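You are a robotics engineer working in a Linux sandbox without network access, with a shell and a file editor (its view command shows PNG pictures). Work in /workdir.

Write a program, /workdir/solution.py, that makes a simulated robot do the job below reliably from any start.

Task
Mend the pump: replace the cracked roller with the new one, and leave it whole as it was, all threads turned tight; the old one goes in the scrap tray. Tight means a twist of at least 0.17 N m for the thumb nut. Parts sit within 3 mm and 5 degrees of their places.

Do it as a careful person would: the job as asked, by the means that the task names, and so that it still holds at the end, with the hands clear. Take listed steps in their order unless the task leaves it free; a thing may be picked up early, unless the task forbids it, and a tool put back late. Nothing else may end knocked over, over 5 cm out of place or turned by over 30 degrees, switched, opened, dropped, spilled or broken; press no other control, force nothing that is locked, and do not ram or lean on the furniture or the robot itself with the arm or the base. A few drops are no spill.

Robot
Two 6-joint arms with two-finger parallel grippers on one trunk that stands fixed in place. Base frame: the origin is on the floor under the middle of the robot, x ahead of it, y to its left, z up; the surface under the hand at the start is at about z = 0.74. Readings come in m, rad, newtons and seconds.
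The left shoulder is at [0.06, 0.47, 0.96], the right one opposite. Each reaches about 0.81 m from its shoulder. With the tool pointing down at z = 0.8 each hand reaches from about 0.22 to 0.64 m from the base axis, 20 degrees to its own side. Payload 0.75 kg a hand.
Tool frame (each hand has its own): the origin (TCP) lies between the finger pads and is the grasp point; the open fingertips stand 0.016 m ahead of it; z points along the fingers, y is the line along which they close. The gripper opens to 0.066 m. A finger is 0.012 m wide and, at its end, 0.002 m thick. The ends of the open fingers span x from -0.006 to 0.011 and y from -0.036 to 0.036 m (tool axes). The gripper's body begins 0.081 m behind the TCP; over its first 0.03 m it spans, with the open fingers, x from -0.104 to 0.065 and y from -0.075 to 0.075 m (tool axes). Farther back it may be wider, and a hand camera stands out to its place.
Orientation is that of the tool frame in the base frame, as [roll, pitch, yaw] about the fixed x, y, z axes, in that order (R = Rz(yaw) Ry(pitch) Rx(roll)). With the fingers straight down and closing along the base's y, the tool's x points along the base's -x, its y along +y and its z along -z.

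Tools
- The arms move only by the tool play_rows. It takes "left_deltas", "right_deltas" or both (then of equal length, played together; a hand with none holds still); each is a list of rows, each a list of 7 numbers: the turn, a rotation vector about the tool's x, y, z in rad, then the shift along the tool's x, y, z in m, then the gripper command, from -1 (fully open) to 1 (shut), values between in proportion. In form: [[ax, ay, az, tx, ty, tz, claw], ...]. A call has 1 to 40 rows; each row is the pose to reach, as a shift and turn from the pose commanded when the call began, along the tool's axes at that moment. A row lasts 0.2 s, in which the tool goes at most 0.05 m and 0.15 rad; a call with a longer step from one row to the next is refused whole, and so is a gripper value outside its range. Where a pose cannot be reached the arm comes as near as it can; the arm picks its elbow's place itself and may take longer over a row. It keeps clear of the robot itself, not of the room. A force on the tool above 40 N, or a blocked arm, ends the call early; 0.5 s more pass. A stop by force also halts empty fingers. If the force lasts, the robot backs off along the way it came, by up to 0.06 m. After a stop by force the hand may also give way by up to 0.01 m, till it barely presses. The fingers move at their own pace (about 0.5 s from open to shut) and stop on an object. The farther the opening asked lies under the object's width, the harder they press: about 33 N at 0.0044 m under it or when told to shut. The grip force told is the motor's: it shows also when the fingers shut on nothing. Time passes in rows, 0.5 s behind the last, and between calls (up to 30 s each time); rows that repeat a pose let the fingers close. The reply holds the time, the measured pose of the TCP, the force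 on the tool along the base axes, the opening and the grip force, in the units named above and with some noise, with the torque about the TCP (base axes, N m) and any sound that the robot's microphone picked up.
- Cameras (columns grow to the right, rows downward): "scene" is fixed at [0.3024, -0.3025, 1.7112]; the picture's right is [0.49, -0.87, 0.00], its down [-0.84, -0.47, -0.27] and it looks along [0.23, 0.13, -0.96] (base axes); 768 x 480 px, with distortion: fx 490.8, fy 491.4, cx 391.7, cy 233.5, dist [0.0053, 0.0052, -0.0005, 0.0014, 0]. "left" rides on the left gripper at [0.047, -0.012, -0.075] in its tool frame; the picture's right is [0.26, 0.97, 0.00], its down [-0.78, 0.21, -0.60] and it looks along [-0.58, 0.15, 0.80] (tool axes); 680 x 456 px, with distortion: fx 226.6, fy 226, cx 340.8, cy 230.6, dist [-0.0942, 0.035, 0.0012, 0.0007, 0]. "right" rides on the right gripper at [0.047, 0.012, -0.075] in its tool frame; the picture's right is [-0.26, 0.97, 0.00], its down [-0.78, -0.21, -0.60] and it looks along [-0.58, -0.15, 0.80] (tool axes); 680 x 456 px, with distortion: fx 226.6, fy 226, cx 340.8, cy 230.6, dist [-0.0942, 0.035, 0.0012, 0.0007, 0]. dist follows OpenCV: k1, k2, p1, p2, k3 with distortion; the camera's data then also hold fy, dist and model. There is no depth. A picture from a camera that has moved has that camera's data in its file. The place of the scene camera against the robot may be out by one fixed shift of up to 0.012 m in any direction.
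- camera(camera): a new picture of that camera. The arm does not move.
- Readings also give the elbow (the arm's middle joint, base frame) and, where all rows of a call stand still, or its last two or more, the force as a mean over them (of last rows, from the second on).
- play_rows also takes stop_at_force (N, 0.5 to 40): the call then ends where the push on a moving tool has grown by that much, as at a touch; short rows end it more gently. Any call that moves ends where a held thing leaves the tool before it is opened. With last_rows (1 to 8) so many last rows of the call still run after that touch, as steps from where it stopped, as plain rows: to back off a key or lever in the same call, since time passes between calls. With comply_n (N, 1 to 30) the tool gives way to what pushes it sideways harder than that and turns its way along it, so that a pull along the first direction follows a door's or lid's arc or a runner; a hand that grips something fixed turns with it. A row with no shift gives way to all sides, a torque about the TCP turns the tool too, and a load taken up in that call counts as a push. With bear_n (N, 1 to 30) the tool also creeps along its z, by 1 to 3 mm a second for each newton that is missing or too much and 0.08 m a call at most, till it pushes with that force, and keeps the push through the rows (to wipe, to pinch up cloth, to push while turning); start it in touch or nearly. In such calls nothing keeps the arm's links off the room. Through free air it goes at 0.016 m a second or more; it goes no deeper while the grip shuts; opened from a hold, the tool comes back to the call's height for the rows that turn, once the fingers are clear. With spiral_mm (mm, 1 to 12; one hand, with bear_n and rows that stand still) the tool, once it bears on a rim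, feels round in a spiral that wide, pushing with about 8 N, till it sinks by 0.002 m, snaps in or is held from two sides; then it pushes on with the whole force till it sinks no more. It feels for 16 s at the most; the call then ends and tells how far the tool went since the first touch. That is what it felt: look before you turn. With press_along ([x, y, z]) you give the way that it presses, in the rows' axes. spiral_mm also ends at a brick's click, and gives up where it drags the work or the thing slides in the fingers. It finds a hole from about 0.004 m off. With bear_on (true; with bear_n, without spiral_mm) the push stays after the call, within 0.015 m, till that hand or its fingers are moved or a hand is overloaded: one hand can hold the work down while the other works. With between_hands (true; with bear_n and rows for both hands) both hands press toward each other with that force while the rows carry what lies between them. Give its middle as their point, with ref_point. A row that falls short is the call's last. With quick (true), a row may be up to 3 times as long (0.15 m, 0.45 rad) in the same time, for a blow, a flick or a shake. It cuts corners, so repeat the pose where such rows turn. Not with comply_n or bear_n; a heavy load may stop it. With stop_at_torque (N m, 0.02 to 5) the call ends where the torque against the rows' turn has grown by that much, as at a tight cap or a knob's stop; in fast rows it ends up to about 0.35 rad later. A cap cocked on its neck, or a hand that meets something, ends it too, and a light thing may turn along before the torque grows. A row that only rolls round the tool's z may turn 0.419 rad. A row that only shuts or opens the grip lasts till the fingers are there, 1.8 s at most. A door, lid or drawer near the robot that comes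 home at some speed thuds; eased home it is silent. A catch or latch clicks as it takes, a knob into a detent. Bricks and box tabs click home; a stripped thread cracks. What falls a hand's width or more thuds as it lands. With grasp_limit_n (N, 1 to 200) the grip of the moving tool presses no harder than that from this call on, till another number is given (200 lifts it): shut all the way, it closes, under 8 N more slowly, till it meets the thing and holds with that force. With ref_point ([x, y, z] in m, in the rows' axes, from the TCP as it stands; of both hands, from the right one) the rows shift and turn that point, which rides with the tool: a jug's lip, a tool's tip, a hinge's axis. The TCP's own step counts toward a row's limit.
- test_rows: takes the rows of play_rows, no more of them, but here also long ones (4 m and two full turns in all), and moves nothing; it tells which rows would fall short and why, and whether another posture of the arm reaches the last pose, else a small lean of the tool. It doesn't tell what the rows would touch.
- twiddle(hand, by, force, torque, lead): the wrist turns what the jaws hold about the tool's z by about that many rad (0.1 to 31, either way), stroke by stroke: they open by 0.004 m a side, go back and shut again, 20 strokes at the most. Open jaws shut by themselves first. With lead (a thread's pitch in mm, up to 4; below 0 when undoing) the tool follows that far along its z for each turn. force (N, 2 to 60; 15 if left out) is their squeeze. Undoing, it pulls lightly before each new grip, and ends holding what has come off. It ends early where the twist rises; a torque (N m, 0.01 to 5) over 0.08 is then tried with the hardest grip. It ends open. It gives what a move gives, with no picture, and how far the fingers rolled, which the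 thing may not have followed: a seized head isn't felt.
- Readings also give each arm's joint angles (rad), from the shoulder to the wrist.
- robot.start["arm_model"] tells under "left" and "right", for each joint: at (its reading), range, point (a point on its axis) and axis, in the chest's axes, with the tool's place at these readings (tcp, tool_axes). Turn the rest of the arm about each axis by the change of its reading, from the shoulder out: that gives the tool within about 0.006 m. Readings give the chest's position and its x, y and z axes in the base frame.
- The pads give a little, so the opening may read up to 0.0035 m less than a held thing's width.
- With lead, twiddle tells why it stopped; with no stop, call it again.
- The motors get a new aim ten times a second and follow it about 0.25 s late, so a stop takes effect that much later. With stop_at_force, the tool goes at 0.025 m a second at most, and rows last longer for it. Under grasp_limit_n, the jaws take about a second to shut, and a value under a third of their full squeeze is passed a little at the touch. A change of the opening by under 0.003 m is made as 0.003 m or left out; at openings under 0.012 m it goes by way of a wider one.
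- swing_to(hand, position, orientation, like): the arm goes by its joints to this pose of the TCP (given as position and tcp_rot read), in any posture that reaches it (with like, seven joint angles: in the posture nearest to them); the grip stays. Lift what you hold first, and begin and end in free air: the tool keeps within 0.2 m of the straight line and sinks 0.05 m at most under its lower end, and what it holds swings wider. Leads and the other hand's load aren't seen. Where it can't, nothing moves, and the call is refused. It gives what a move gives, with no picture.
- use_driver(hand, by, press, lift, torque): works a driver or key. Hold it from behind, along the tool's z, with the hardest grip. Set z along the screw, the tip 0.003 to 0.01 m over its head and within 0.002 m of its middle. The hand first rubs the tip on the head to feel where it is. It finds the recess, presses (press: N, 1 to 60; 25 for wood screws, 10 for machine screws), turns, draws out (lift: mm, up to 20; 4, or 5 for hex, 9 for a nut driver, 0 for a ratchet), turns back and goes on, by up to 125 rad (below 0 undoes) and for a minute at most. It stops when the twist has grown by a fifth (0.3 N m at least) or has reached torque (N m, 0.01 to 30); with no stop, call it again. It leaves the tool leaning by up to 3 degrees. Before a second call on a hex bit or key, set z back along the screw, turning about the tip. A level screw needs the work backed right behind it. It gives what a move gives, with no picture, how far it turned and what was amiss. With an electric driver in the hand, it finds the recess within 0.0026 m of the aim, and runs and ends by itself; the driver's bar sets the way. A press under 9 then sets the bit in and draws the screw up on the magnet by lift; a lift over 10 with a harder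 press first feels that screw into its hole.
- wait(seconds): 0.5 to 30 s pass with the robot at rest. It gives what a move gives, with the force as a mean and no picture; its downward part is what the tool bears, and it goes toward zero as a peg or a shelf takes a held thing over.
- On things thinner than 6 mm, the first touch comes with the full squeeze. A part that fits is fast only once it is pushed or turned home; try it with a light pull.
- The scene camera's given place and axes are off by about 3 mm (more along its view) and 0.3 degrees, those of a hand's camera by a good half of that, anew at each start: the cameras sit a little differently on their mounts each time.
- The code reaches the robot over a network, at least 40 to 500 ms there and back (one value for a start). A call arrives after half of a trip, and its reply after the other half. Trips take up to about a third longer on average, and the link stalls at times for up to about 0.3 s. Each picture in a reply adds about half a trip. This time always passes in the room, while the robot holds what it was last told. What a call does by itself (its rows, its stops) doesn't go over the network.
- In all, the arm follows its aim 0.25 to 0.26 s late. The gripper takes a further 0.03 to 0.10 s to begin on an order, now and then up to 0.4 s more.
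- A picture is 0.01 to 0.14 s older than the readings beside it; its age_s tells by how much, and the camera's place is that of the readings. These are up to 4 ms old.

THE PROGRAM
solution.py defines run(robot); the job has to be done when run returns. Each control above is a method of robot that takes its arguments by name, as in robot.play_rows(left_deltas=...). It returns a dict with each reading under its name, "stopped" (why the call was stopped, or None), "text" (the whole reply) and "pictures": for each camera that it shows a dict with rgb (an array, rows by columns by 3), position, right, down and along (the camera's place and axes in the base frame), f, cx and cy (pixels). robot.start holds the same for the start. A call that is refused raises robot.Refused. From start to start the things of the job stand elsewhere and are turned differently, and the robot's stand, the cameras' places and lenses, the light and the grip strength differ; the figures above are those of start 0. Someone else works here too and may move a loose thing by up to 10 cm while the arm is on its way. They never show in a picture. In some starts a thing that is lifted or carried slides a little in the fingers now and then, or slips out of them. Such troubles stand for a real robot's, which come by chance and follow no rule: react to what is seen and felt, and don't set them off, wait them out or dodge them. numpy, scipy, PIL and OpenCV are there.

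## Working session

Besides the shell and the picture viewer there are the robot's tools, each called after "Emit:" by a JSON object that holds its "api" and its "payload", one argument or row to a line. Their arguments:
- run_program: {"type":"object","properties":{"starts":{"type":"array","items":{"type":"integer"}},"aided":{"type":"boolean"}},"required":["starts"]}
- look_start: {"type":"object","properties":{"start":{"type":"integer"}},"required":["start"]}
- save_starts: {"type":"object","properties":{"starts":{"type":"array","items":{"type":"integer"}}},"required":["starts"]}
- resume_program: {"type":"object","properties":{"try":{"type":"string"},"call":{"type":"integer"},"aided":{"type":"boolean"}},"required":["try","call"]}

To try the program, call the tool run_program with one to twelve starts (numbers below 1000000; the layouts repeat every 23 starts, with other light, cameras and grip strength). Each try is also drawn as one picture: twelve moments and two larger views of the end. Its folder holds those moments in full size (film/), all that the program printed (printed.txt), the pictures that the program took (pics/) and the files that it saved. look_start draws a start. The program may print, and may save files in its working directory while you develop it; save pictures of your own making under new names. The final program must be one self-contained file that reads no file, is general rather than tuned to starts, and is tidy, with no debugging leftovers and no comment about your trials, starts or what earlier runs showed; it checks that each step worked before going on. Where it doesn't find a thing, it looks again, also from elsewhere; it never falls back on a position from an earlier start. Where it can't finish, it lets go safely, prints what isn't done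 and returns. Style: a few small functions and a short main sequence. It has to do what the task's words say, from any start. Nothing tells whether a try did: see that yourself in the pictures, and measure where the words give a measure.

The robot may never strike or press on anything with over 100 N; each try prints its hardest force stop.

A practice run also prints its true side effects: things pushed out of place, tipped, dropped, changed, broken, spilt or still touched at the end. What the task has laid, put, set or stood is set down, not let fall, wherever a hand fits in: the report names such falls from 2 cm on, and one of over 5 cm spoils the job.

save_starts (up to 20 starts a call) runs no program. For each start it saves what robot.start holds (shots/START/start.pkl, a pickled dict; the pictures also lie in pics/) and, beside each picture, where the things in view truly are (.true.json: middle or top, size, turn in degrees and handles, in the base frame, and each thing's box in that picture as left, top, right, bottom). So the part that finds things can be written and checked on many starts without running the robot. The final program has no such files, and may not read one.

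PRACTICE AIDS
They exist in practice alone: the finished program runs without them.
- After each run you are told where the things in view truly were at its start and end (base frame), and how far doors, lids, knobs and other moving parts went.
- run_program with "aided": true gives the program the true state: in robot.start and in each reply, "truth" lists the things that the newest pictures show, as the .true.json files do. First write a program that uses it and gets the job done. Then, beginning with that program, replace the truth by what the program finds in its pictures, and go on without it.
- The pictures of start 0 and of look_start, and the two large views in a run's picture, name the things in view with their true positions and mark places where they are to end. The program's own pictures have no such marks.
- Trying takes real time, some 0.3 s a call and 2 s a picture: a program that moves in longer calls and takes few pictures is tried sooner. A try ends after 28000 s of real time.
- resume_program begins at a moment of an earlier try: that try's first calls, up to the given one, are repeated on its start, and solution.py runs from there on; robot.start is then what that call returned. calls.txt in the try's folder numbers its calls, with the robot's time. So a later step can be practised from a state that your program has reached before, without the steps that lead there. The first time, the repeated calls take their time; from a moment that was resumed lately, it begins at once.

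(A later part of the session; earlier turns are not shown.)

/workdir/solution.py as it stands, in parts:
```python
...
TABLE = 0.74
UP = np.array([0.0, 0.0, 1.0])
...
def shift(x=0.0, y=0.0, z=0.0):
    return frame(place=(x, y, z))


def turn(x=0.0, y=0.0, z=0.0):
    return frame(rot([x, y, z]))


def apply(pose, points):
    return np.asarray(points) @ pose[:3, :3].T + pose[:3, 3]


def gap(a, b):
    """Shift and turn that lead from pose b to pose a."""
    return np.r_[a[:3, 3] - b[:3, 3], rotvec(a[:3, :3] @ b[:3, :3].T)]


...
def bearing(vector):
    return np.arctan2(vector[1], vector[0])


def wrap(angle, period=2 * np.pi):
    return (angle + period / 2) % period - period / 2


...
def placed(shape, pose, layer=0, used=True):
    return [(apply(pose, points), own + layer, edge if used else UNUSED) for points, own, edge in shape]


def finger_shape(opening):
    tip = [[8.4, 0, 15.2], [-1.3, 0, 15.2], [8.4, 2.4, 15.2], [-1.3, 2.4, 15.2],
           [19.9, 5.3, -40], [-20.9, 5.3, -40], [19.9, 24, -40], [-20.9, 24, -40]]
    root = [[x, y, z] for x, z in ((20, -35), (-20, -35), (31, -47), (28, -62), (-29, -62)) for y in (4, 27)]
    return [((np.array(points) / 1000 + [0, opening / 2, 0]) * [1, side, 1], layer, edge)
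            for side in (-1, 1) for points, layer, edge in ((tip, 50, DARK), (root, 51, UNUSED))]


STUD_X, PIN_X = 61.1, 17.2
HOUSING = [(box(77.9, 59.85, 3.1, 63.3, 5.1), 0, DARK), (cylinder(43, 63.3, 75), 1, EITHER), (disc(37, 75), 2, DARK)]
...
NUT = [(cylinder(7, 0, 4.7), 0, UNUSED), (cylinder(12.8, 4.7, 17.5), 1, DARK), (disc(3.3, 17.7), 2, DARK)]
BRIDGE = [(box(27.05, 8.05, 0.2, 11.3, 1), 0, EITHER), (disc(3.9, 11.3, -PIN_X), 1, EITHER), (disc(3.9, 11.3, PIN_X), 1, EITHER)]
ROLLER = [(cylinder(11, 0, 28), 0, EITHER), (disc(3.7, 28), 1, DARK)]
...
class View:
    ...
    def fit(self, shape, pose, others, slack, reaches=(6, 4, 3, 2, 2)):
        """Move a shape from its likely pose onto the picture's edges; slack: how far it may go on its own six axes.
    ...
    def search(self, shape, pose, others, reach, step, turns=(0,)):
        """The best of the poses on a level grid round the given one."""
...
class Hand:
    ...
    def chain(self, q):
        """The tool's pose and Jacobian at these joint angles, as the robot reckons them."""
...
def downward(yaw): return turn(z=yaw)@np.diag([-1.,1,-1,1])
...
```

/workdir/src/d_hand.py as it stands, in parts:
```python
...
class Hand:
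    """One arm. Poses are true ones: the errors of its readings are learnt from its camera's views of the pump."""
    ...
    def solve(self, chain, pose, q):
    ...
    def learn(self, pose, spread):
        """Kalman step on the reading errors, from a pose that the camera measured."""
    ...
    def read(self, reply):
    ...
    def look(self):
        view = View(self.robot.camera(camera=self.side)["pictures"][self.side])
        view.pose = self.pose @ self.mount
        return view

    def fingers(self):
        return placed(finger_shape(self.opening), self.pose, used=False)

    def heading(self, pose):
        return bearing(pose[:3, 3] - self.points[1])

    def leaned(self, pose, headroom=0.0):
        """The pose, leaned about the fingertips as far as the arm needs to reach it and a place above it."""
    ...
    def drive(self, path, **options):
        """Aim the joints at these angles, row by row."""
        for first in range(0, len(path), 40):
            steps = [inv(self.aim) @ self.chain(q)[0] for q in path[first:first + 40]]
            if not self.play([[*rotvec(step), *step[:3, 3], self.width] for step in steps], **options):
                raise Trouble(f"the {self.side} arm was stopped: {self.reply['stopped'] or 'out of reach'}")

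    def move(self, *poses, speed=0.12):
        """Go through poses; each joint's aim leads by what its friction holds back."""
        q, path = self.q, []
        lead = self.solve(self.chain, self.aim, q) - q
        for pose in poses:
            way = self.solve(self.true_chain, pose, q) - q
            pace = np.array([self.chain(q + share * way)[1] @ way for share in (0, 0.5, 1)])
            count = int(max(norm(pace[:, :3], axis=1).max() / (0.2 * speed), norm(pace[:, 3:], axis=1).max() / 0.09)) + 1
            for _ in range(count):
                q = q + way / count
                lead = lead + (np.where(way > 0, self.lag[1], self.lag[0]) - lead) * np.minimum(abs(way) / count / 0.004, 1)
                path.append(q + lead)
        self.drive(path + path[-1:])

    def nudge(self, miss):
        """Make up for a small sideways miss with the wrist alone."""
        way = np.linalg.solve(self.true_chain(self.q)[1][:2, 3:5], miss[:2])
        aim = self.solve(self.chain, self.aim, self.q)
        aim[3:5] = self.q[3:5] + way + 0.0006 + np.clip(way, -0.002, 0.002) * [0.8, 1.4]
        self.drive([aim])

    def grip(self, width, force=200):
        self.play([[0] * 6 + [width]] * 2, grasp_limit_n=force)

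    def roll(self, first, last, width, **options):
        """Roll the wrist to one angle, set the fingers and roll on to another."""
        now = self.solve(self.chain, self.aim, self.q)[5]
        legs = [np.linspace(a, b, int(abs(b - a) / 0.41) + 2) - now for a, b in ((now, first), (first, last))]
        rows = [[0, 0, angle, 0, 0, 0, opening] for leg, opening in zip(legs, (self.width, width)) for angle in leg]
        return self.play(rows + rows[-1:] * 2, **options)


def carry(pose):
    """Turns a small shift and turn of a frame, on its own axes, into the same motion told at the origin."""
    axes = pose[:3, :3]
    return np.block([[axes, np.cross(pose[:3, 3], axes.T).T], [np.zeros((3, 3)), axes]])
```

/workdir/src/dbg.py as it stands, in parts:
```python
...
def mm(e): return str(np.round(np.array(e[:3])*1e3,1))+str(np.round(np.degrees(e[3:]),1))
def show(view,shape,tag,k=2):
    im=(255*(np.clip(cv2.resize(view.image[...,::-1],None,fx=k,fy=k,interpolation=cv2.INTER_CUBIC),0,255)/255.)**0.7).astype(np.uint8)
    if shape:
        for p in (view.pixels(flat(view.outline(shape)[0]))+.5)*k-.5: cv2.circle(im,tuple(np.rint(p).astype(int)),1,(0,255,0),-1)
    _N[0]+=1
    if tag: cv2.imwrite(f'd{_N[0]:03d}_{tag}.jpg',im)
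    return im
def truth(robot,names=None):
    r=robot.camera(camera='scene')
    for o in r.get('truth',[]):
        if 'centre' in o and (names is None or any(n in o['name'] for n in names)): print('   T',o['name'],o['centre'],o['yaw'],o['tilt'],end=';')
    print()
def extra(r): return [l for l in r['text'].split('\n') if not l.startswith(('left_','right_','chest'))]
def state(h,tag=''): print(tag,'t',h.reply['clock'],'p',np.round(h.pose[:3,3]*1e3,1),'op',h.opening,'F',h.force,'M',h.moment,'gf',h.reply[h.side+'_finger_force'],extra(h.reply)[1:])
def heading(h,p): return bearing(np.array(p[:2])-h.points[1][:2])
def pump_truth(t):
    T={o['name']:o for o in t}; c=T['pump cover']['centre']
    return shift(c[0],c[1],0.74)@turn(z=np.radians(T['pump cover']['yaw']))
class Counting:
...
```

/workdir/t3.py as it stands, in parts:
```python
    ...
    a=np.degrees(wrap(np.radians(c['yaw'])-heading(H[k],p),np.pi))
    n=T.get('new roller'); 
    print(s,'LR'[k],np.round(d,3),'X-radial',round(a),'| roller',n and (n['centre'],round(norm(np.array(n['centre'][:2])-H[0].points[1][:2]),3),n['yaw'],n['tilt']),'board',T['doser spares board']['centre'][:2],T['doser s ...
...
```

```bash
cd /workdir && sed -i 's/now = self.solve(self.chain, self.aim, self.q)\[5\]/now = -self.sign * self.solve(self.chain, self.aim, self.q)[5]/' src/d_hand.py && cat > src/e_job.py <<'E'
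# ---------------------------------------------------------------- the job

TRAVEL = 0.94


class Part:
    """A loose part. Its origin is the middle of its foot; the fingertips take it `hold` above that."""

    def __init__(self, name, shape, seat, hold, width, play, rise):
        self.name, self.shape, self.seat = name, shape, shift(seat[0] / 1000, 0, seat[1] / 1000)
        self.hold, self.width, self.play, self.rise = hold, width, play, rise
        self.pose, self.held = None, None


def above(hand, pose):
    return hand.leaned(shift(z=TRAVEL - pose[2, 3]) @ pose)


def grasp(hand, part, pose):
    """The tool's pose in the frame of a part that stands at `pose`."""
    off = wrap(hand.heading(pose) - bearing(pose[:, 0]), np.pi)
    yaw = hand.heading(pose) - off + np.clip(off, -part.play, part.play)
    return inv(pose) @ hand.leaned(shift(*apply(pose, UP * part.hold)) @ downward(yaw) @ inv(TIPS), 0.02)


class Job:
    def __init__(self, robot):
        self.robot = robot
        self.left, self.right = self.hands = Hand(robot, "left"), Hand(robot, "right")
        self.nuts = [Part("thumb nut", NUT, (way * STUD_X, 111), 0.008, 0.025, 2, 0.012) for way in (1, -1)]
        self.cover = Part("cover", [], (0, 75), 0.041, 0.012, 0, 0.017)
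        self.bridge = Part("bridge", BRIDGE, (0, 94.4), 0.004, 0.016, 0, 0.012)
        self.old, self.good, self.new = (Part(name, ROLLER, (way * PIN_X, 66), 0.017, 0.022, 0.6, 0.04)
                                         for name, way in (("cracked roller", 1), ("good roller", -1), ("new roller", 1)))
        self.mounted = [self.good, self.old, self.bridge, self.cover, *self.nuts]
        self.pump = None

    def park(self, hand):
        hand.move(above(hand, hand.pose), shift(0.33, 0.36 * hand.sign, 0.95) @ downward(-0.4 * hand.sign))

    def calibrate(self, hand):
        view, shape = hand.look(), finger_shape(hand.opening)
        pose, quality, _ = view.fit(shape, view.search(shape, hand.pose, [], 0.006, 0.001), [], [.005] * 3 + [1e-4] * 3)
        hand.mount = inv(pose) @ view.pose

    def scene(self, hand, but=None):
        """What may hide things from the hand's camera."""
        shape = hand.fingers()
        for part in (*self.nuts, self.bridge, self.old, self.new):
            if part is not but and part.held is not None:
                shape += placed(part.shape, hand.pose @ inv(part.held), 30, False)
        return shape

    def sight(self, hand, coarse=False, tag=''):
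        """Look at the pump, and learn from it where the hand truly is."""
        view, others, pose = hand.look(), self.scene(hand), self.pump
        shape = HOUSING + sum((placed(part.shape, part.seat, 5 + 3 * k, False) for k, part in enumerate(self.mounted)), [])
        if coarse:
            pose = view.search(shape, pose, others, .035, .002, (-.08, -.04, 0, .04, .08))
        pose, quality, information = view.fit(shape, pose, others, [.01] * 3 + [.05] * 3)
        measured = self.pump @ inv(pose) @ hand.pose
        lever = carry(shift(*-measured[:3, 3]) @ self.pump)
        print('  sight', mm(gap(measured, hand.pose)), round(quality, 2))  # DBG
        if tag: show(view, placed(shape, pose) + others, tag)  # DBG
        hand.learn(measured, 4 * lever @ inv(information) @ lever.T + np.diag([1e-8] * 3 + [1e-6] * 3))
        view.pose = hand.pose @ hand.mount
        return view

    def settle(self, hand, pose, tolerance=0.0006):
        for _ in range(4):
            miss = gap(pose @ TIPS, hand.pose @ TIPS)
            print('    miss', mm(miss))  # DBG
            if abs(miss[2]) > 0.003:
                hand.move(pose, speed=0.04)
            elif norm(miss[:2]) > tolerance:
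                hand.nudge(miss)
            else:
                break

    def measure(self, hand, part, view, pose, slack, tag=''):
        others = self.scene(hand, part)
        found, quality, _ = view.fit(part.shape, pose, others, slack)
        print('  measure', part.name, mm(gap(found, pose)), round(quality, 2))  # DBG
        if tag: show(view, placed(part.shape, found) + others, tag)  # DBG
        LOG.append((tag, part.name, view, found, others, self.pump, hand.pose))  # DBG
        return found, quality

    def stroke(self, hand, pose, way, force, **options):
        hand.grip(0.035)
        here = pose @ turn(z=bearing((inv(pose) @ hand.pose)[:, 0]))
        self.settle(hand, here, 0.0012)
        ended = hand.roll(-2.8 * way, 2.8 * way, 0, grasp_limit_n=force, **options)
        state(hand, 'stroke')  # DBG
        return ended

    def reach_for(self, hand, part, pose):
        hand.width = part.width + 0.012
        hand.move(above(hand, hand.pose), above(hand, pose), hand.leaned(shift(z=0.025) @ pose))

    def unscrew(self, hand, nut):
        seat = self.pump @ nut.seat
        pose = seat @ grasp(hand, nut, seat)
        self.reach_for(hand, nut, pose)
        self.sight(hand)
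        hand.move(pose, speed=0.05)
        for k in range(8):
            self.stroke(hand, shift(z=min(k * 0.0009, 0.006)) @ pose, -1, 20 if k == 0 else 9)
        hand.grip(0.037)
        hand.roll(0, 0, 0.037)
        nut.pose = shift(z=0.006) @ seat

    def pick(self, hand, part, held):
        pose = part.pose @ held
        hand.move(pose, speed=0.05)
        self.settle(hand, pose, 0.001)
        hand.grip(0)
        state(hand, 'gripped')  # DBG
        part.held = inv(part.pose) @ hand.pose
        if part in self.mounted:
            self.mounted.remove(part)
        hand.move(hand.leaned(shift(z=part.rise + 0.008) @ pose), speed=0.03)
        state(hand, 'lifted'); print(mm(gap(hand.pose, pose)))  # DBG

    def put(self, hand, part, pose):
        tool = pose @ part.held
        hand.move(above(hand, hand.pose), above(hand, tool), shift(z=0.015) @ tool)
        if part.shape: self.measure(hand, part, hand.look(), hand.pose @ inv(part.held), [.003] * 3 + [.1] * 3, 'inhand')
        else: LOG.append(('inhand', part.name, hand.look(), hand.pose @ inv(part.held), hand.fingers(), self.pump, hand.pose))
        print(mm(gap(hand.pose @ inv(part.held), np.eye(4)))); truth(self.robot, [part.name])  # DBG
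        hand.move(shift(z=-0.004) @ tool, speed=0.03)
        state(hand, 'down'); print(mm(gap(hand.pose, tool)))  # DBG
        part.pose, part.held = hand.pose @ inv(part.held), None
        hand.grip(part.width + 0.014)
        hand.move(shift(z=0.045) @ tool)
        if part.shape: part.pose = self.measure(hand, part, hand.look(), part.pose, [.003] * 3 + [.1] * 3, 'put')[0]
        else: LOG.append(('put', part.name, hand.look(), part.pose, hand.fingers(), self.pump, hand.pose))
        print(mm(gap(part.pose, np.eye(4)))); truth(self.robot, [part.name, 'hous'])  # DBG
E
cat >> src/dbg.py <<'E'
LOG=[]
def checkpoint(job,name):
    r=job.robot
    job.robot=None
    for h in job.hands: h.robot=None; h.reply={k:v for k,v in h.reply.items() if k!='pictures'}
    pickle.dump((job,r.n),open(f'ck_{name}.pkl','wb'))
    job.robot=r
    for h in job.hands: h.robot=r
    print('== CHECKPOINT',name,'call',r.n)
    pickle.dump([(t,n,dict(v.__dict__,image=v.image.astype(np.float16)),*x) for t,n,v,*x in LOG],open('log.pkl','wb'))
def restore(robot,path):
    class U(pickle.Unpickler):
        def find_class(s,m,n): return globals()[n] if n in ('Job','Hand','Part','View') else super().find_class(m,n)
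    job,n=U(open(path,'rb')).load()
    job.robot=Counting(robot,n)
    for h in job.hands: h.robot=job.robot
    return job
import sys,types
if __name__ not in sys.modules or not hasattr(sys.modules[__name__],'Hand'):
    _m=types.ModuleType('solmod'); _m.__dict__.update(globals()); sys.modules['solmod']=_m
    for _c in ('Job','Hand','Part','View'):
        if _c in globals(): globals()[_c].__module__='solmod'
E
cat > e9.py <<'E'
def facing(hand,held,x,y,z=TABLE):
    p=shift(x,y,z); return p@turn(z=hand.heading(p)-bearing(-held[:,0]))
def run(robot):
    job=Job(Counting(robot)); h=job.right
    W=job.pump=pump_truth(robot.start['truth'])
    job.park(job.left); job.park(h); job.calibrate(h)
    h.move(shift(*W[:2,3],.93)@downward(h.heading(W))@shift(.04)); job.sight(h,True,'first')
    for nut,xy in zip(job.nuts,[(.36,-.30),(.42,-.33)]):
        job.unscrew(h,nut); truth(job.robot,['nut','hous']); checkpoint(job,'loose%d'%job.nuts.index(nut))
        job.pick(h,nut,grasp(h,nut,W@nut.seat))
        job.measure(h,nut,job.sight(h),h.pose@inv(nut.held),[.003]*3+[.1]*3,'lifted')
        job.put(h,nut,facing(h,nut.held,*xy))
    checkpoint(job,'nuts')
    for part,xy in [(job.cover,(.30,-.20)),(job.bridge,(.40,-.40)),(job.old,(.45,-.28))]:
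        part.pose=W@part.seat; held=grasp(h,part,part.pose)
        job.reach_for(h,part,part.pose@held); v=job.sight(h,tag='over'); LOG.append(('over',part.name,v,part.pose,h.fingers(),W,h.pose))
        job.pick(h,part,held); v=job.sight(h,tag='lifted'); LOG.append(('lifted',part.name,v,h.pose@inv(part.held),h.fingers(),W,h.pose))
        job.put(h,part,facing(h,part.held,*xy)); checkpoint(job,part.name[:5])
    for yaw in (0,.8,-.8):
        h.move(above(h,h.pose),shift(*W[:2,3],.89)@downward(h.heading(W)+yaw)@shift(.01)); v=job.sight(h,tag='open'); LOG.append(('open','',v,W,h.fingers(),W,h.pose))
    checkpoint(job,'open')
E
cat src/[a-e]_*.py src/dbg.py e9.py > solution.py; python -c "
import json
for o in json.load(open('shots/4/pics/000_scene.true.json'))['things']: print(o['name'],o.get('centre'),o['yaw'])"
```

```text
dosing pump housing [0.455, -0.143, 0.801] -126.0
pump roller [0.47, -0.132, 0.82] -126.0
new roller [0.636, 0.119, 0.751] -94.0
roller bridge [0.46, -0.146, 0.84] -126.0
pump cover [0.46, -0.146, 0.841] -126.0
thumb nut [0.496, -0.097, 0.86] -126.0
thumb nut [0.425, -0.196, 0.86] -126.0
cracked roller [0.45, -0.16, 0.82] -126.0
scrap tray None -110.0
doser spares board [0.568, 0.155, 0.75] -93.0
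```

```bash
cd /workdir && sed -i 's/\[(.36,-.30),(.42,-.33)\]/[(.40,-.39),(.40,-.45)]/; s/(.30,-.20)/(.25,-.08)/; s/(.40,-.40)/(.47,-.48)/; s/(.45,-.28)/(.48,-.38)/' e9.py && cat src/[a-e]_*.py src/dbg.py e9.py > solution.py
```

```text
(no output)
```

Emit:
{"api": "run_program", "payload": {
  "starts": [4],
  "aided": true
}}

```text
start 4: the program crashed; ended at 134 s after 54 calls; force stops 0; side effects: none; picture: runs/012_start4/film.png
truly, at the start (base frame, m): dosing pump housing middle [0.455, -0.143, 0.801], turned -126.0 degrees; pump roller middle [0.47, -0.132, 0.82], turned -126.0 degrees; new roller middle [0.636, 0.119, 0.751], turned -94.0 degrees; roller bridge middle [0.46, -0.146, 0.84], turned -126.0 degrees; pump cover middle [0.46, -0.146, 0.841], turned -126.0 degrees; thumb nut middle [0.496, -0.097, 0.86], turned -126.0 degrees; thumb nut middle [0.425, -0.196, 0.86], turned -126.0 degrees; cracked roller middle [0.45, -0.16, 0.82], turned -126.0 degrees; scrap tray top [0.629, -0.381, 0.744], turned -110.0 degrees; doser spares board middle [0.568, 0.155, 0.75], turned -93.0 degrees
truly, at the end (base frame, m): dosing pump housing middle [0.455, -0.143, 0.801], turned -126.0 degrees; pump roller middle [0.47, -0.132, 0.82], turned -126.0 degrees; new roller middle [0.636, 0.119, 0.751], turned -94.0 degrees; roller bridge middle [0.46, -0.146, 0.84], turned -126.0 degrees; pump cover middle [0.46, -0.146, 0.841], turned -126.0 degrees; thumb nut middle [0.496, -0.097, 0.86], turned -126.0 degrees; thumb nut middle [0.424, -0.196, 0.866], turned -98.0 degrees; cracked roller middle [0.45, -0.16, 0.82], turned -126.0 degrees; scrap tray top [0.629, -0.381, 0.744], turned -110.0 degrees; scrap tray middle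 [0.629, -0.381, 0.752], turned -110.0 degrees; doser spares board middle [0.568, 0.155, 0.75], turned -93.0 degrees; doser leaflet middle [0.817, -0.023, 0.873], turned -79.0 degrees
oints allow a turn about the tool's z of: [5.76, -0.175]"]
    miss [-1.2 -0.6 -4.2][-0.4  0.2 -0. ]
    miss [-2.2 -0.5 -4.3][-0.3  0.6 -0. ]
    miss [-2.2 -1.3 -4.3][-0.4  0.6  0. ]
    miss [-2.2 -1.6 -4.3][-0.5  0.6  0.1]
stroke t 75.0 p [ 425.4 -195.   879.2] op 0.0242 F [-7.2 -5.3  1. ] M [ 0.02 -0.2  -0.01] gf 9.1 ["right joints allow a turn about the tool's z of: [5.76, -0.175]"]
    miss [-1.2 -0.6 -3.6][-0.2  0.2 -0. ]
    miss [-1.9 -1.3 -3.6][-0.4  0.4 -0. ]
    miss [-1.9 -1.3 -3.6][-0.4  0.4 -0. ]
    miss [-1.9 -1.4 -3.6][-0.2  0.6 -0. ]
stroke t 90.2 p [ 424.8 -195.   879.7] op 0.0242 F [-3.8 -3.9  0.9] M [-0.17  0.25 -0.08] gf 8.7 ["right joints allow a turn about the tool's z of: [5.76, -0.175]"]
    miss [-0.6 -0.5 -3.2][-0.2  0.1 -0. ]
    miss [-0.7 -0.6 -3.1][-0.2  0.1 -0. ]
    miss [-0.7 -0.6 -3.1][-0.2  0.1 -0. ]
    miss [-0.7 -0.6 -3.1][-0.2  0.1 -0. ]
stroke t 105.0 p [ 426.3 -194.7  879.7] op 0.0242 F [-2.4 -3.5  0.5] M [-0.14  0.26 -0.03] gf 8.8 ["right joints allow a turn about the tool's z of: [5.76, -0.175]"]
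    miss [-2.2 -1.  -2.4][-0.2  0.6  0. ]
    miss [ 1.3  0.1 -2.3][ 0.1 -0.3  0.2]
    miss [ 0.8  1.  -2. ][ 0.3 -0.2  0.1]
    miss [ 0.1  0.2 -2.2][0.2 0.  0.1]
stroke t 117.5 p [ 424.1 -195.   880.5] op 0.0242 F [-8.7 -6.9 -0.3] M [ 0.18 -0.25 -0.02] gf 8.7 ["right joints allow a turn about the tool's z of: [5.76, -0.175]"]
    miss [ 0.3 -0.6 -2.4][ 0.  -0.1 -0. ]
stroke t 127.9 p [ 424.  -194.8  880.6] op 0.0242 F [-6.3 -4.8  1.2] M [ 0.1  -0.28  0.  ] gf 7.7 ["right joints allow a turn about the tool's z of: [5.76, -0.175]"]
   T dosing pump housing [0.455, -0.143, 0.801] -126.0 0;   T thumb nut [0.496, -0.097, 0.86] -126.0 0;   T thumb nut [0.424, -0.196, 0.866] -98.0 0;
Traceback (most recent call last):
  File "solution.py", line 588, in run
    job.unscrew(h,nut); truth(job.robot,['nut','hous']); checkpoint(job,'loose%d'%job.nuts.index(nut))
                                                         ~~~~~~~~~~^^^^^^^^^^^^^^^^^^^^^^^^^^^^^^^^^^^
  File "solution.py", line 563, in checkpoint
    pickle.dump((job,r.n),open(f'ck_{name}.pkl','wb'))
    ~~~~~~~~~~~^^^^^^^^^^^^^^^^^^^^^^^^^^^^^^^^^^^^^^^
_pickle.PicklingError: Can't pickle <class '<run_path>.Job'>: import of module '<run_path>' failed
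```

```bash
cd /workdir && head -22 runs/012_start4/printed.txt | cut -c1-110 && python - <<'E'
s=open('src/dbg.py').read()
s=s[:s.index('def checkpoint')]+'''MOVES=[]
import io
class _P(pickle.Pickler):
    def persistent_id(s,o):
        if isinstance(o,Counting): return 'robot'
        if isinstance(o,type) and o.__name__ in ('Job','Hand','Part','View'): return o.__name__
class _U(pickle.Unpickler):
    def persistent_load(s,i): return s.robot if i=='robot' else globals()[i]
def dump(o,path):
    with open(path,'wb') as f: _P(f).dump(o)
def load(path,robot=None):
    u=_U(open(path,'rb')); u.robot=robot; return u.load()
def checkpoint(job,name):
    dump((job,job.robot.n),f'ck_{name}.pkl')
    print('== CHECKPOINT',name,'call',job.robot.n,'t',job.robot.last.get('clock'))
    dump(LOG,'log.pkl'); dump(MOVES,'moves.pkl')
def restore(robot,path):
    r=Counting(robot); job,r.n=load(path,r); r.last=robot.start
    return job
'''
s=s.replace(",extra(h.reply)[1:])",",[l for l in extra(h.reply)[1:] if 'joints allow' not in l])")
open('src/dbg.py','w').write(s)
s=open('src/d_hand.py').read()
s=s.replace('''    def move(self, *poses, speed=0.12):
        """Go through poses; each joint's aim leads by what its friction holds back."""''','''    def move(self, *poses, speed=0.12, free=True):
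        """Go through poses. Each joint's aim leads by what its friction holds back, which is learnt in free air."""''')
s=s.replace('''        self.drive(path + path[-1:])
''','''        self.drive(path + path[-1:])
        MOVES.append((self.side, q, way, lead, self.q, free, speed))  # DBG
        if free:
            self.lag[int(way[1] > 0), 1] += np.clip(0.8 * (q - self.q)[1], -0.008, 0.008)
''')
open('src/d_hand.py','w').write(s)
E
cat > mock.py <<'E'
import sys,runpy,pickle,json,glob,os,numpy as np
from scipy.spatial.transform import Rotation
s=sys.argv[1] if len(sys.argv)>1 else '4'
G=runpy.run_path('/workdir/solution.py')
class Robot:
    class Refused(Exception): pass
    def __init__(r):
        r.start=pickle.load(open(f'/workdir/shots/{s}/start.pkl','rb'))
        r.start['truth']=sum((json.load(open(f))['things'] for f in glob.glob(f'/workdir/shots/{s}/pics/*.true.json')),[])
        r.H={k:G['Hand'](r,k) for k in ('left','right')}; r.rep={k:v for k,v in r.start.items() if k!='pictures'}; r.rep.update(stopped=None,text='')
    def camera(r,camera): return dict(pictures=r.start['pictures'],truth=r.start['truth'])
    def play_rows(r,**kw):
        for k,h in r.H.items():
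            rows=kw.get(k+'_deltas')
            if rows is None: continue
            assert 1<=len(rows)<=40,len(rows)
            last=np.eye(4)
            for row in rows:
                S=G['frame'](G['rot'](row[:3]),row[3:6]); d=np.linalg.inv(last)@S; last=S; w=G['rotvec'](d)
                assert np.linalg.norm(d[:3,3])<=.05 and (np.linalg.norm(w)<=.15 or np.linalg.norm(w[:2])+np.linalg.norm(d[:3,3])<1e-6 and abs(w[2])<=.419),(w,d[:3,3])
                assert -1<=row[6]<=1
                h.q=h.solve(h.chain,h.aim@S,h.q)
            h.aim=h.aim@S
            r.rep.update({k+'_position':h.aim[:3,3],k+'_tcp_rot':Rotation.from_matrix(h.aim[:3,:3]).as_euler('xyz'),k+'_joint angles':np.insert(h.q,2,0),k+'_opening':max(.02,(1-row[6])*.033),'clock':r.rep['clock']+.2*len(rows)+1})
        return dict(r.rep)
os.makedirs('/tmp/mock',exist_ok=True); os.chdir('/tmp/mock')
G['run'](Robot())
E
cat src/[a-e]_*.py src/dbg.py e9.py > solution.py; python mock.py 4 | tail -5
```

```text
  sight [-0.5  2.7 -0.3][-0.  -1.4  1.6] 0.95
  sight [-0.5 -0.4 -0.7][ 0.2 -0.2 -0. ] 0.97
    miss [-4.5 -3.4 -9.1][-0.9  1.1 -0. ]
    miss [-3.5 -2.2 -7.8][-0.7  1.  -0.1]
    miss [-3.6 -2.7 -7.8][-0.8  1.   0.2]
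    miss [-2.9 -1.8 -7.6][-0.6  0.8  0. ]
stroke t 31.0 p [ 427.7 -194.3  879.5] op 0.0234 F [-7.3 -6.2  0.6] M [ 0.28 -0.01 -0.05] gf 17.2 ["right join
    miss [-3.7 -1.4 -6.6][-0.7  0.8 -0. ]
    miss [-3.1 -2.  -6.6][-0.7  0.9  0. ]
    miss [-3.1 -2.  -6.6][-0.7  0.9  0. ]
    miss [-1.8 -2.  -5.7][-0.5  0.7 -0. ]
stroke t 45.4 p [ 424.4 -195.   879. ] op 0.0246 F [-3.9 -2.7  3.2] M [ 0.09 -0.17 -0.06] gf 6.1 ["right joint
    miss [-0.2 -0.5 -5.2][0.  0.1 0. ]
    miss [-1.1 -1.3 -5.1][-0.2  0.4  0.1]
    miss [-1.9 -1.6 -5.1][-0.3  0.6  0.1]
    miss [-1.8 -1.7 -5.1][-0.3  0.6  0.1]
stroke t 60.2 p [ 425.4 -195.2  878.9] op 0.0242 F [-6.1 -4.4  5. ] M [-0.15  0.12 -0.01] gf 8.7 ["right joint
    miss [-1.2 -0.6 -4.2][-0.4  0.2 -0. ]
    miss [-2.2 -0.5 -4.3][-0.3  0.6 -0. ]
    miss [-2.2 -1.3 -4.3][-0.4  0.6  0. ]
    miss [-2.2 -1.6 -4.3][-0.5  0.6  0.1]
stroke t 75.0 p [ 425.4 -195.   879.2] op 0.0242 F [-7.2 -5.3  1. ] M [ 0.02 -0.2  -0.01] gf 9.1 ["right joint
== CHECKPOINT crack call 130 t None
  sight [ 0.9  1.1 -2.4][ 0.1  0.9 -1.4] 0.04
  sight [2.1 0.  1.3][ 0.5  1.7 -2.3] 0.06
  sight [-0.7 -2.  -2.2][ 1.5 -0.2 -1.2] 0.04
== CHECKPOINT open call 136 t None
```

```bash
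cd /workdir && sed -i 's/-0.008, 0.008)/-0.015, 0.015)/' src/d_hand.py && python - <<'E'
s=open('/workdir/src/e_job.py').read()
s=s.replace("@ pose), speed=0.03)","@ pose), speed=0.03, free=False)").replace("@ tool, speed=0.03)","@ tool, speed=0.03, free=False)")
open('/workdir/src/e_job.py','w').write(s)
E
cat src/[a-e]_*.py src/dbg.py e9.py > solution.py
```

```text
(no output)
```

Emit:
{"api": "run_program", "payload": {
  "starts": [4],
  "aided": true
}}

```text
start 4: the program crashed; ended at 267 s after 106 calls; force stops 0; side effects: none; picture: runs/013_start4/film.png
truly, at the start (base frame, m): dosing pump housing middle [0.455, -0.143, 0.801], turned -126.0 degrees; pump roller middle [0.47, -0.132, 0.82], turned -126.0 degrees; new roller middle [0.636, 0.119, 0.751], turned -94.0 degrees; roller bridge middle [0.46, -0.146, 0.84], turned -126.0 degrees; pump cover middle [0.46, -0.146, 0.841], turned -126.0 degrees; thumb nut middle [0.496, -0.097, 0.86], turned -126.0 degrees; thumb nut middle [0.425, -0.196, 0.86], turned -126.0 degrees; cracked roller middle [0.45, -0.16, 0.82], turned -126.0 degrees; scrap tray top [0.629, -0.381, 0.744], turned -110.0 degrees; doser spares board middle [0.568, 0.155, 0.75], turned -93.0 degrees
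truly, at the end (base frame, m): dosing pump housing middle [0.473, -0.127, 0.801], turned -142.0 degrees; pump roller middle [0.489, -0.122, 0.82], turned -142.0 degrees; new roller middle [0.636, 0.119, 0.751], turned -94.0 degrees; roller bridge middle [0.475, -0.132, 0.84], turned -141.0 degrees; pump cover middle [0.477, -0.132, 0.841], turned -142.0 degrees; thumb nut middle [0.524, -0.094, 0.863], turned -47.0 degrees; thumb nut middle [0.404, -0.388, 0.749], turned -120.0 degrees; cracked roller middle [0.463, -0.142, 0.82], turned -142.0 degrees; scrap tray top [0.629, -0.381, 0.744], turned -110.0 degrees; scrap tray middle [0.629, -0.381, 0.752], turned -110.0 degrees; doser spares board middle [0.568, 0.155, 0.75], turned -93.0 degrees; doser leaflet middle [0.817, -0.023, 0.873], turned -79.0 degrees
ut [0.524, -0.094, 0.863] -47.0 0;   T thumb nut [0.404, -0.388, 0.749] -120.0 0;
== CHECKPOINT loose1 call 85 t None
    miss [-0.7 -1.6 -5.1][-0.6  0.5  0. ]
    miss [-1.2  1.1 -2. ][-0.2  0.1  0.3]
    miss [ 0.  -0.1 -1. ][-0.5 -0.2  0.2]
gripped t 238.7 p [495.2 -96.2 878.5] op 0.0 F [-14.8 -11.3  -0.7] M [ 0.13 -0.29 -0.06] gf 26.1 []
lifted t 240.4 p [495.8 -97.5 900.3] op 0.0 F [ 0.4 -1.4 -6.4] M [ 0.29 -0.16  0.02] gf 26.0 []
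[ 0.1 -0.8 22.3][ 0.3 -0.5 -0.2]
  sight [ 0.  -2.7  2.3][ 1.   0.1 -0.7] 0.13
  measure thumb nut [-0.7 -1.3 -0.4][ 0.6 -0.4  0.3] 0.15
  measure thumb nut [-0.  0. -0.][-0. -0. -0.] 0.0
[ 403.  -447.1  753.2][   0.4    1.4 -163.2]
   T thumb nut [0.524, -0.094, 0.863] -47.0 0;   T thumb nut [0.404, -0.388, 0.749] -120.0 0;
down t 249.6 p [ 404.  -445.6  758.5] op 0.0 F [ 0.8 -1.   4.7] M [ 0.05  0.29 -0.03] gf 25.7 []
[ 4.3  3.8 -3. ][ 1.1 -0.5  0.2]
  measure thumb nut [0. 0. 0.][0. 0. 0.] 0.0
[ 404.5 -445.8  737. ][   1.     1.5 -162.8]
   T dosing pump housing [0.473, -0.127, 0.801] -142.0 0;   T thumb nut [0.524, -0.094, 0.863] -47.0 0;   T thumb nut [0.404, -0.388, 0.749] -120.0 0;
== CHECKPOINT nuts call 99 t None
  sight [-1.5 -0.2 -0.4][-0.3 -0.4  1.3] 0.1
    miss [-0.9 -2.5 -1.3][-0.6  0.3 -0.3]
    miss [-1.  -0.7  1.2][ 0.   0.3 -0.4]
    miss [-0.8 -0.4  1.5][ 0.1  0.2 -0.4]
gripped t 264.5 p [ 460.1 -145.9  867.5] op 0.009 F [4.5 4.3 5.4] M [-0.38  0.07  0.03] gf 32.7 []
Traceback (most recent call last):
  File "solution.py", line 597, in run
    job.pick(h,part,held); v=job.sight(h,tag='lifted'); LOG.append(('lifted',part.name,v,h.pose@inv(part.held),h.fingers(),W,h.pose))
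    ~~~~~~~~^^^^^^^^^^^^^
  File "solution.py", line 514, in pick
    hand.move(hand.leaned(shift(z=part.rise + 0.008) @ pose), speed=0.03, free=False)
    ~~~~~~~~~^^^^^^^^^^^^^^^^^^^^^^^^^^^^^^^^^^^^^^^^^^^^^^^^^^^^^^^^^^^^^^^^^^^^^^^^
  File "solution.py", line 365, in move
    self.drive(path + path[-1:])
    ~~~~~~~~~~^^^^^^^^^^^^^^^^^^
  File "solution.py", line 351, in drive
    raise Trouble(f"the {self.side} arm was stopped: {self.reply['stopped'] or 'out of reach'}")
<run_path>.Trouble: the right arm was stopped: stopped in row 5 (right hand): the held thing left the tool; the commanded pose is now the measured one
```

```bash
cd /workdir && head -78 runs/013_start4/printed.txt | cut -c1-150
```

```text
  sight [-0.5  2.7 -0.2][-0.  -1.3  1.6] 0.95
  sight [-0.5 -0.6 -0.8][ 0.2 -0.2 -0. ] 0.98
    miss [-3.4 -1.7 -2. ][-0.4  0.7  0. ]
    miss [-0.3 -0.3 -1.8][ 0. -0.  0.]
stroke t 26.5 p [ 423.  -195.4  873.3] op 0.0242 F [1.8 1.2 7. ] M [-0.06 -0.21 -0.01] gf 18.0 []
    miss [ 1.4  0.  -0.5][ 0.2 -0.8  0. ]
    miss [ 0.7  0.2 -0.5][ 0.3 -0.6 -0.2]
stroke t 38.0 p [ 423.  -195.3  873.1] op 0.0246 F [-5.3 -3.7  4.3] M [ 0.24 -0.17 -0.13] gf 9.0 []
    miss [ 1.3 -0.   0.7][ 0.4 -0.7 -0. ]
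    miss [0.8 0.5 0.6][ 0.6 -0.5 -0.3]
stroke t 49.4 p [ 423.7 -195.2  873.1] op 0.0246 F [3.9 4.3 6.5] M [-0.11  0.22 -0.06] gf 8.7 []
    miss [ 0.6 -0.3  1.6][ 0.4 -0.4 -0. ]
stroke t 59.5 p [ 423.5 -195.3  873.3] op 0.0242 F [3.  2.3 6.9] M [ 0.2  -0.18 -0.14] gf 9.0 []
    miss [ 0.9 -0.1  2.3][ 0.4 -0.6 -0. ]
stroke t 69.8 p [ 424.  -195.2  873.1] op 0.0242 F [5.7 5.5 8.3] M [-0.17  0.19 -0.05] gf 9.0 []
    miss [ 0.4 -0.3  3.3][ 0.2 -0.4 -0. ]
    miss [-0.7 -0.6  0.8][ 0.1 -0.  -0.4]
stroke t 81.0 p [ 425.2 -194.6  880.1] op 0.0242 F [ 2.9  4.1 -0.4] M [-0.17  0.3  -0.02] gf 8.9 []
    miss [-1.1 -0.9 -2.8][-0.2  0.4 -0. ]
    miss [ 1.3  1.1 -2.9][ 0.3 -0.3 -0.4]
    miss [-0.1  0.1 -2.6][ 0.   0.  -0.3]
stroke t 92.7 p [ 423.6 -194.9  880.6] op 0.0242 F [-3.4 -2.3  0.3] M [ 0.21 -0.16 -0.11] gf 8.6 []
    miss [ 0.7 -0.5 -2.6][ 0.  -0.1  0. ]
stroke t 102.8 p [ 423.7 -194.8  880.5] op 0.0242 F [-1.8 -2.3 -0.1] M [ 0.22 -0.19 -0.05] gf 9.3 []
   T dosing pump housing [0.455, -0.143, 0.801] -126.0 0;   T thumb nut [0.496, -0.097, 0.86] -126.0 0;   T thumb nut [0.425, -0.195, 0.866] -95.0 0;
== CHECKPOINT loose0 call 33 t None
    miss [-0.9  0.  -0.8][0.  0.3 0.2]
gripped t 110.1 p [ 424.8 -195.1  878.7] op 0.0238 F [-12.   -8.3   0.1] M [ 0.08 -0.28 -0.02] gf 33.9 []
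lifted t 111.8 p [ 425.1 -196.2  900.4] op 0.0238 F [ 0.6  0.1 -8.3] M [ 0.22 -0.22 -0.01] gf 33.0 []
[ 1.  -0.8 22.4][-0.  -0.2 -0. ]
  sight [ 0.2 -0.1 -0.2][ 0.1 -0.1  0.1] 0.99
  measure thumb nut [ 0.1 -0.3  0.1][-0.2  1.7 -0.6] 0.77
  measure thumb nut [ 0.1 -0.4 -0.6][-0.2  2.5 -0.2] 1.0
[ 405.3 -386.2  757.9][   1.1    0.6 -149.9]
   T thumb nut [0.496, -0.097, 0.86] -126.0 0;   T thumb nut [0.405, -0.387, 0.767] -120.0 1;
down t 119.5 p [ 405.4 -387.5  761.2] op 0.0238 F [-1.   0.2  6.1] M [-0.08  0.25 -0.02] gf 33.1 []
[ 4.7  2.4 -0.6][ 0.6 -0.5 -0.1]
  measure thumb nut [ 0.2 -0.5 -0.8][-0.6 -0.3 -0. ] 0.97
[ 405.1 -387.8  738.7][   1.1   -0.3 -149.8]
   T dosing pump housing [0.455, -0.143, 0.801] -126.0 0;   T thumb nut [0.496, -0.097, 0.86] -126.0 0;   T thumb nut [0.404, -0.388, 0.749] -120.0 0;
  sight [ 0.6  0.1 -0.2][-0.1  0.   0. ] 1.0
    miss [-1.9 -1.8 -2.2][-0.5  0.3 -0. ]
    miss [ 0.5  0.6 -1.2][ 0.2 -0.4  0. ]
stroke t 139.1 p [493.2 -97.1 871.2] op 0.0238 F [ 7.7  7.9 11.3] M [-0.28  0.13 -0.07] gf 19.2 []
    miss [2.9 0.6 1.7][ 0.7 -1.1 -0. ]
    miss [1.7 1.8 4.8][ 0.9 -0.8 -0. ]
    miss [0.3 0.7 5.3][ 0.6 -0.5  0.1]
    miss [-2.1 -1.8 -3.1][-0.3  0.5  0. ]
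stroke t 152.7 p [493.9 -95.7 880.3] op 0.0 F [-3.5 -2.8 -1. ] M [ 0.11 -0.22 -0.01] gf 22.3 ['stopped in row 23 (right hand): the held thing left the
    miss [ 2.  -1.1 -6.5][-0.2 -0.3 -0. ]
    miss [-2.2 -1.4 -5.2][-0.3  0.8 -0.1]
    miss [-0.7 -1.2 -4.5][-0.3  0.3 -0.1]
    miss [-0.9 -1.4  1.1][-0.3  0.2  0.1]
stroke t 165.9 p [ 504.5 -111.7  873.7] op 0.0 F [ 4.4 -5.3  8. ] M [-0.08  0.35 -0.12] gf 0.1 []
    miss [-16.3  28.6   0.2][ 2.4 -0.1  0. ]
    miss [ 16.6 -18.9  -0.3][-5.4 -4.9 -2.1]
    miss [-1.2  0.4  1.9][ 0.1 -0.3 -2.7]
    miss [1.  1.1 4.9][ 0.3 -0.9 -2.7]
stroke t 181.8 p [497.9 -93.5 887.5] op 0.0 F [10.9 10.  -1.4] M [ 0.06 -0.07 -0.04] gf 1.8 []
    miss [ -2.6  -3.4 -11.9][-1.   1.5 -0. ]
    miss [ 0.8  0.1 -0.6][ 0.1 -0.1  0.1]
stroke t 193.5 p [495.8 -96.8 875.8] op 0.0 F [6.7 6.2 3.5] M [-0.22  0.21 -0.06] gf 13.3 []
    miss [-0.   0.   0.8][-0.1 -0.1 -0. ]
stroke t 204.0 p [494.7 -97.1 874. ] op 0.0 F [-7.4 -5.8  1. ] M [-0.09  0.08 -0.03] gf 25.5 []
    miss [1.1 0.4 3.4][ 0.1 -0.4 -0. ]
    miss [-1.2  0.3 -3.9][ 0.   0.3 -0. ]
    miss [-1.6 -1.1 -1.3][-0.4  0.4 -0. ]
    miss [0.2 0.1 0.6][-0.1 -0.1  0. ]
stroke t 217.7 p [495.8 -95.4 881.9] op 0.0 F [ 0.3 -0.1 -3.3] M [ 0.22 -0.17 -0.05] gf 25.8 []
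    miss [ 0.1 -1.6 -3.9][-0.4  0.2 -0. ]
    miss [ 0.3 -0.4 -1.5][-0.1  0.2 -0. ]
stroke t 228.9 p [495.4 -97.9 875.5] op 0.0 F [-18.6 -15.6  -2.8] M [ 0.13 -0.29 -0.01] gf 8.3 []
   T dosing pump housing [0.473, -0.127, 0.801] -142.0 0;   T thumb nut [0.524, -0.094, 0.863] -47.0 0;   T thumb nut [0.404, -0.388, 0.749] -120.0 0;
== CHECKPOINT loose1 call 85 t None
    miss [-0.7 -1.6 -5.1][-0.6  0.5  0. ]
    miss [-1.2  1.1 -2. ][-0.2  0.1  0.3]
    miss [ 0.  -0.1 -1. ][-0.5 -0.2  0.2]
gripped t 238.7 p [495.2 -96.2 878.5] op 0.0 F [-14.8 -11.3  -0.7] M [ 0.13 -0.29 -0.06] gf 26.1 []
```

View /workdir/runs/013_start4/film.png

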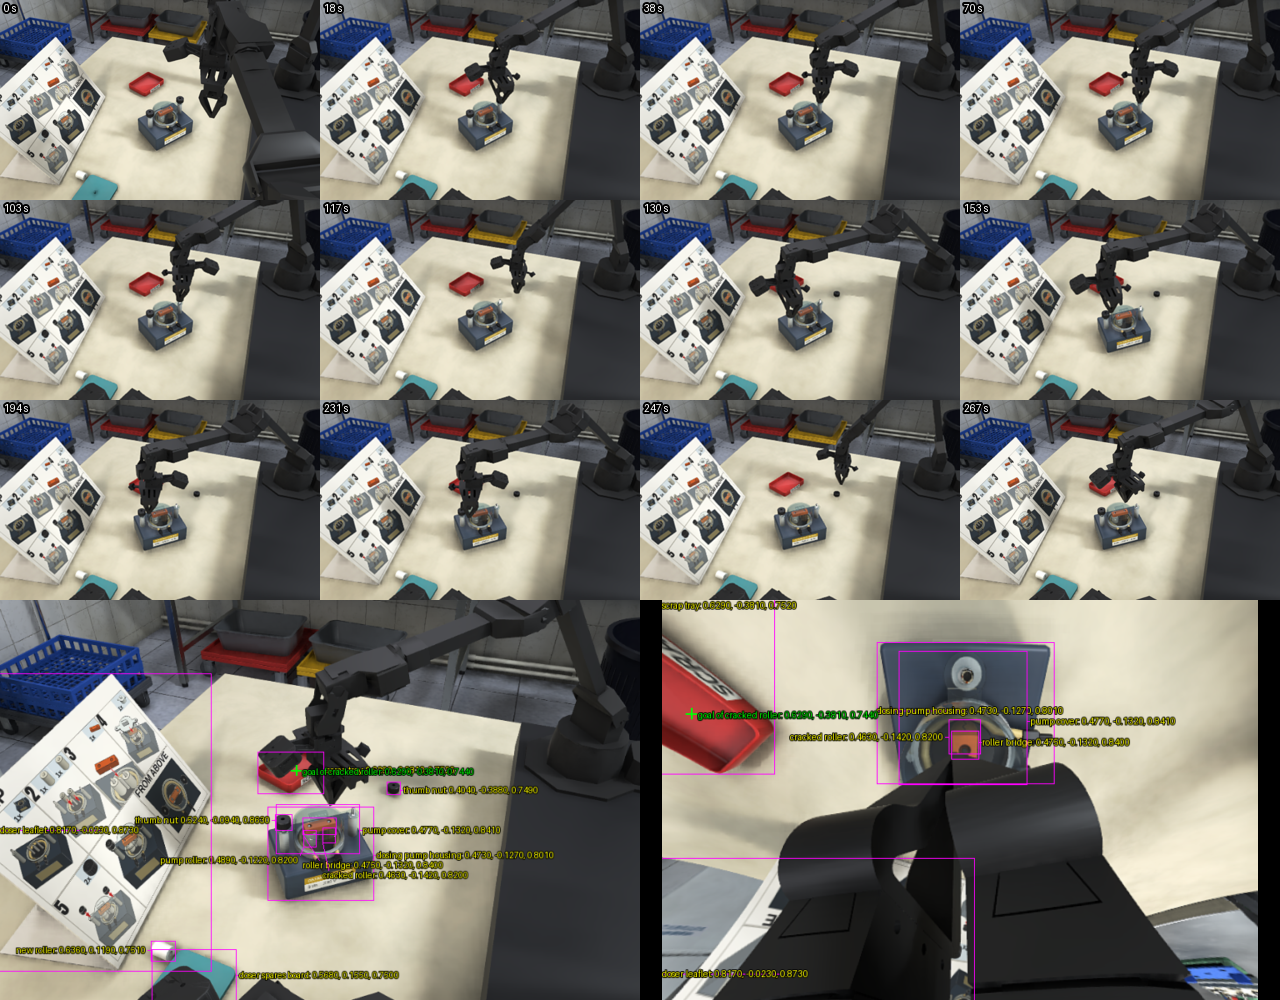

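```bash
cd /workdir && cat > e10.py <<'E'
def run(robot):
    job=Job(Counting(robot)); h=job.right
    job.park(job.left); job.park(h)
    R=[]
    for d in (0.45,0.565):
      T=shift(.06+d*np.cos(1.1),-.47+d*np.sin(1.1),.90)@downward(1.1)
      for mode in ('hold','elbow','cart','relax'):
        h.move(shift(z=.04)@T); h.move(T,speed=.05)
        a=h.solve(h.chain,h.aim,h.q); q0=h.q.copy(); a0=a.copy(); p0=h.pose
        print(d,mode,'lag',np.round((a-h.q)*1e3,1),mm(gap(h.pose,T)))
        seq={'hold':[0]*4,'elbow':[-1,-2,-3,-4,-5,-4,-3,-2,-1,0,1],'cart':[1,2,3,4,5,6],'relax':[1,2,3,4,4,4,4]}[mode]
        for k in seq:
            if mode=='cart': a=h.solve(h.chain,shift(z=-.0015*k)@h.chain(a0)[0],a0)
            elif mode=='relax': a=a0+k*.005*np.array([0,1,0,0,0,0])
            else: a=a0+k*.005*np.array([0,0,1,0,-1,0])
            h.drive([a]); print('   ',k,np.round((h.q-q0)*1e3,1),np.round(gap(h.pose,p0)[:3]*1e3,1),h.force)
E
cat src/[a-e]_*.py src/dbg.py e10.py > solution.py; python mock.py 4 | tail -1
```

```text
    4 [ 0. 20. -0.  0.  0. -0.] [ -0.6  -1.2 -11.3] [ 0.9  0.1 -1.2]
```

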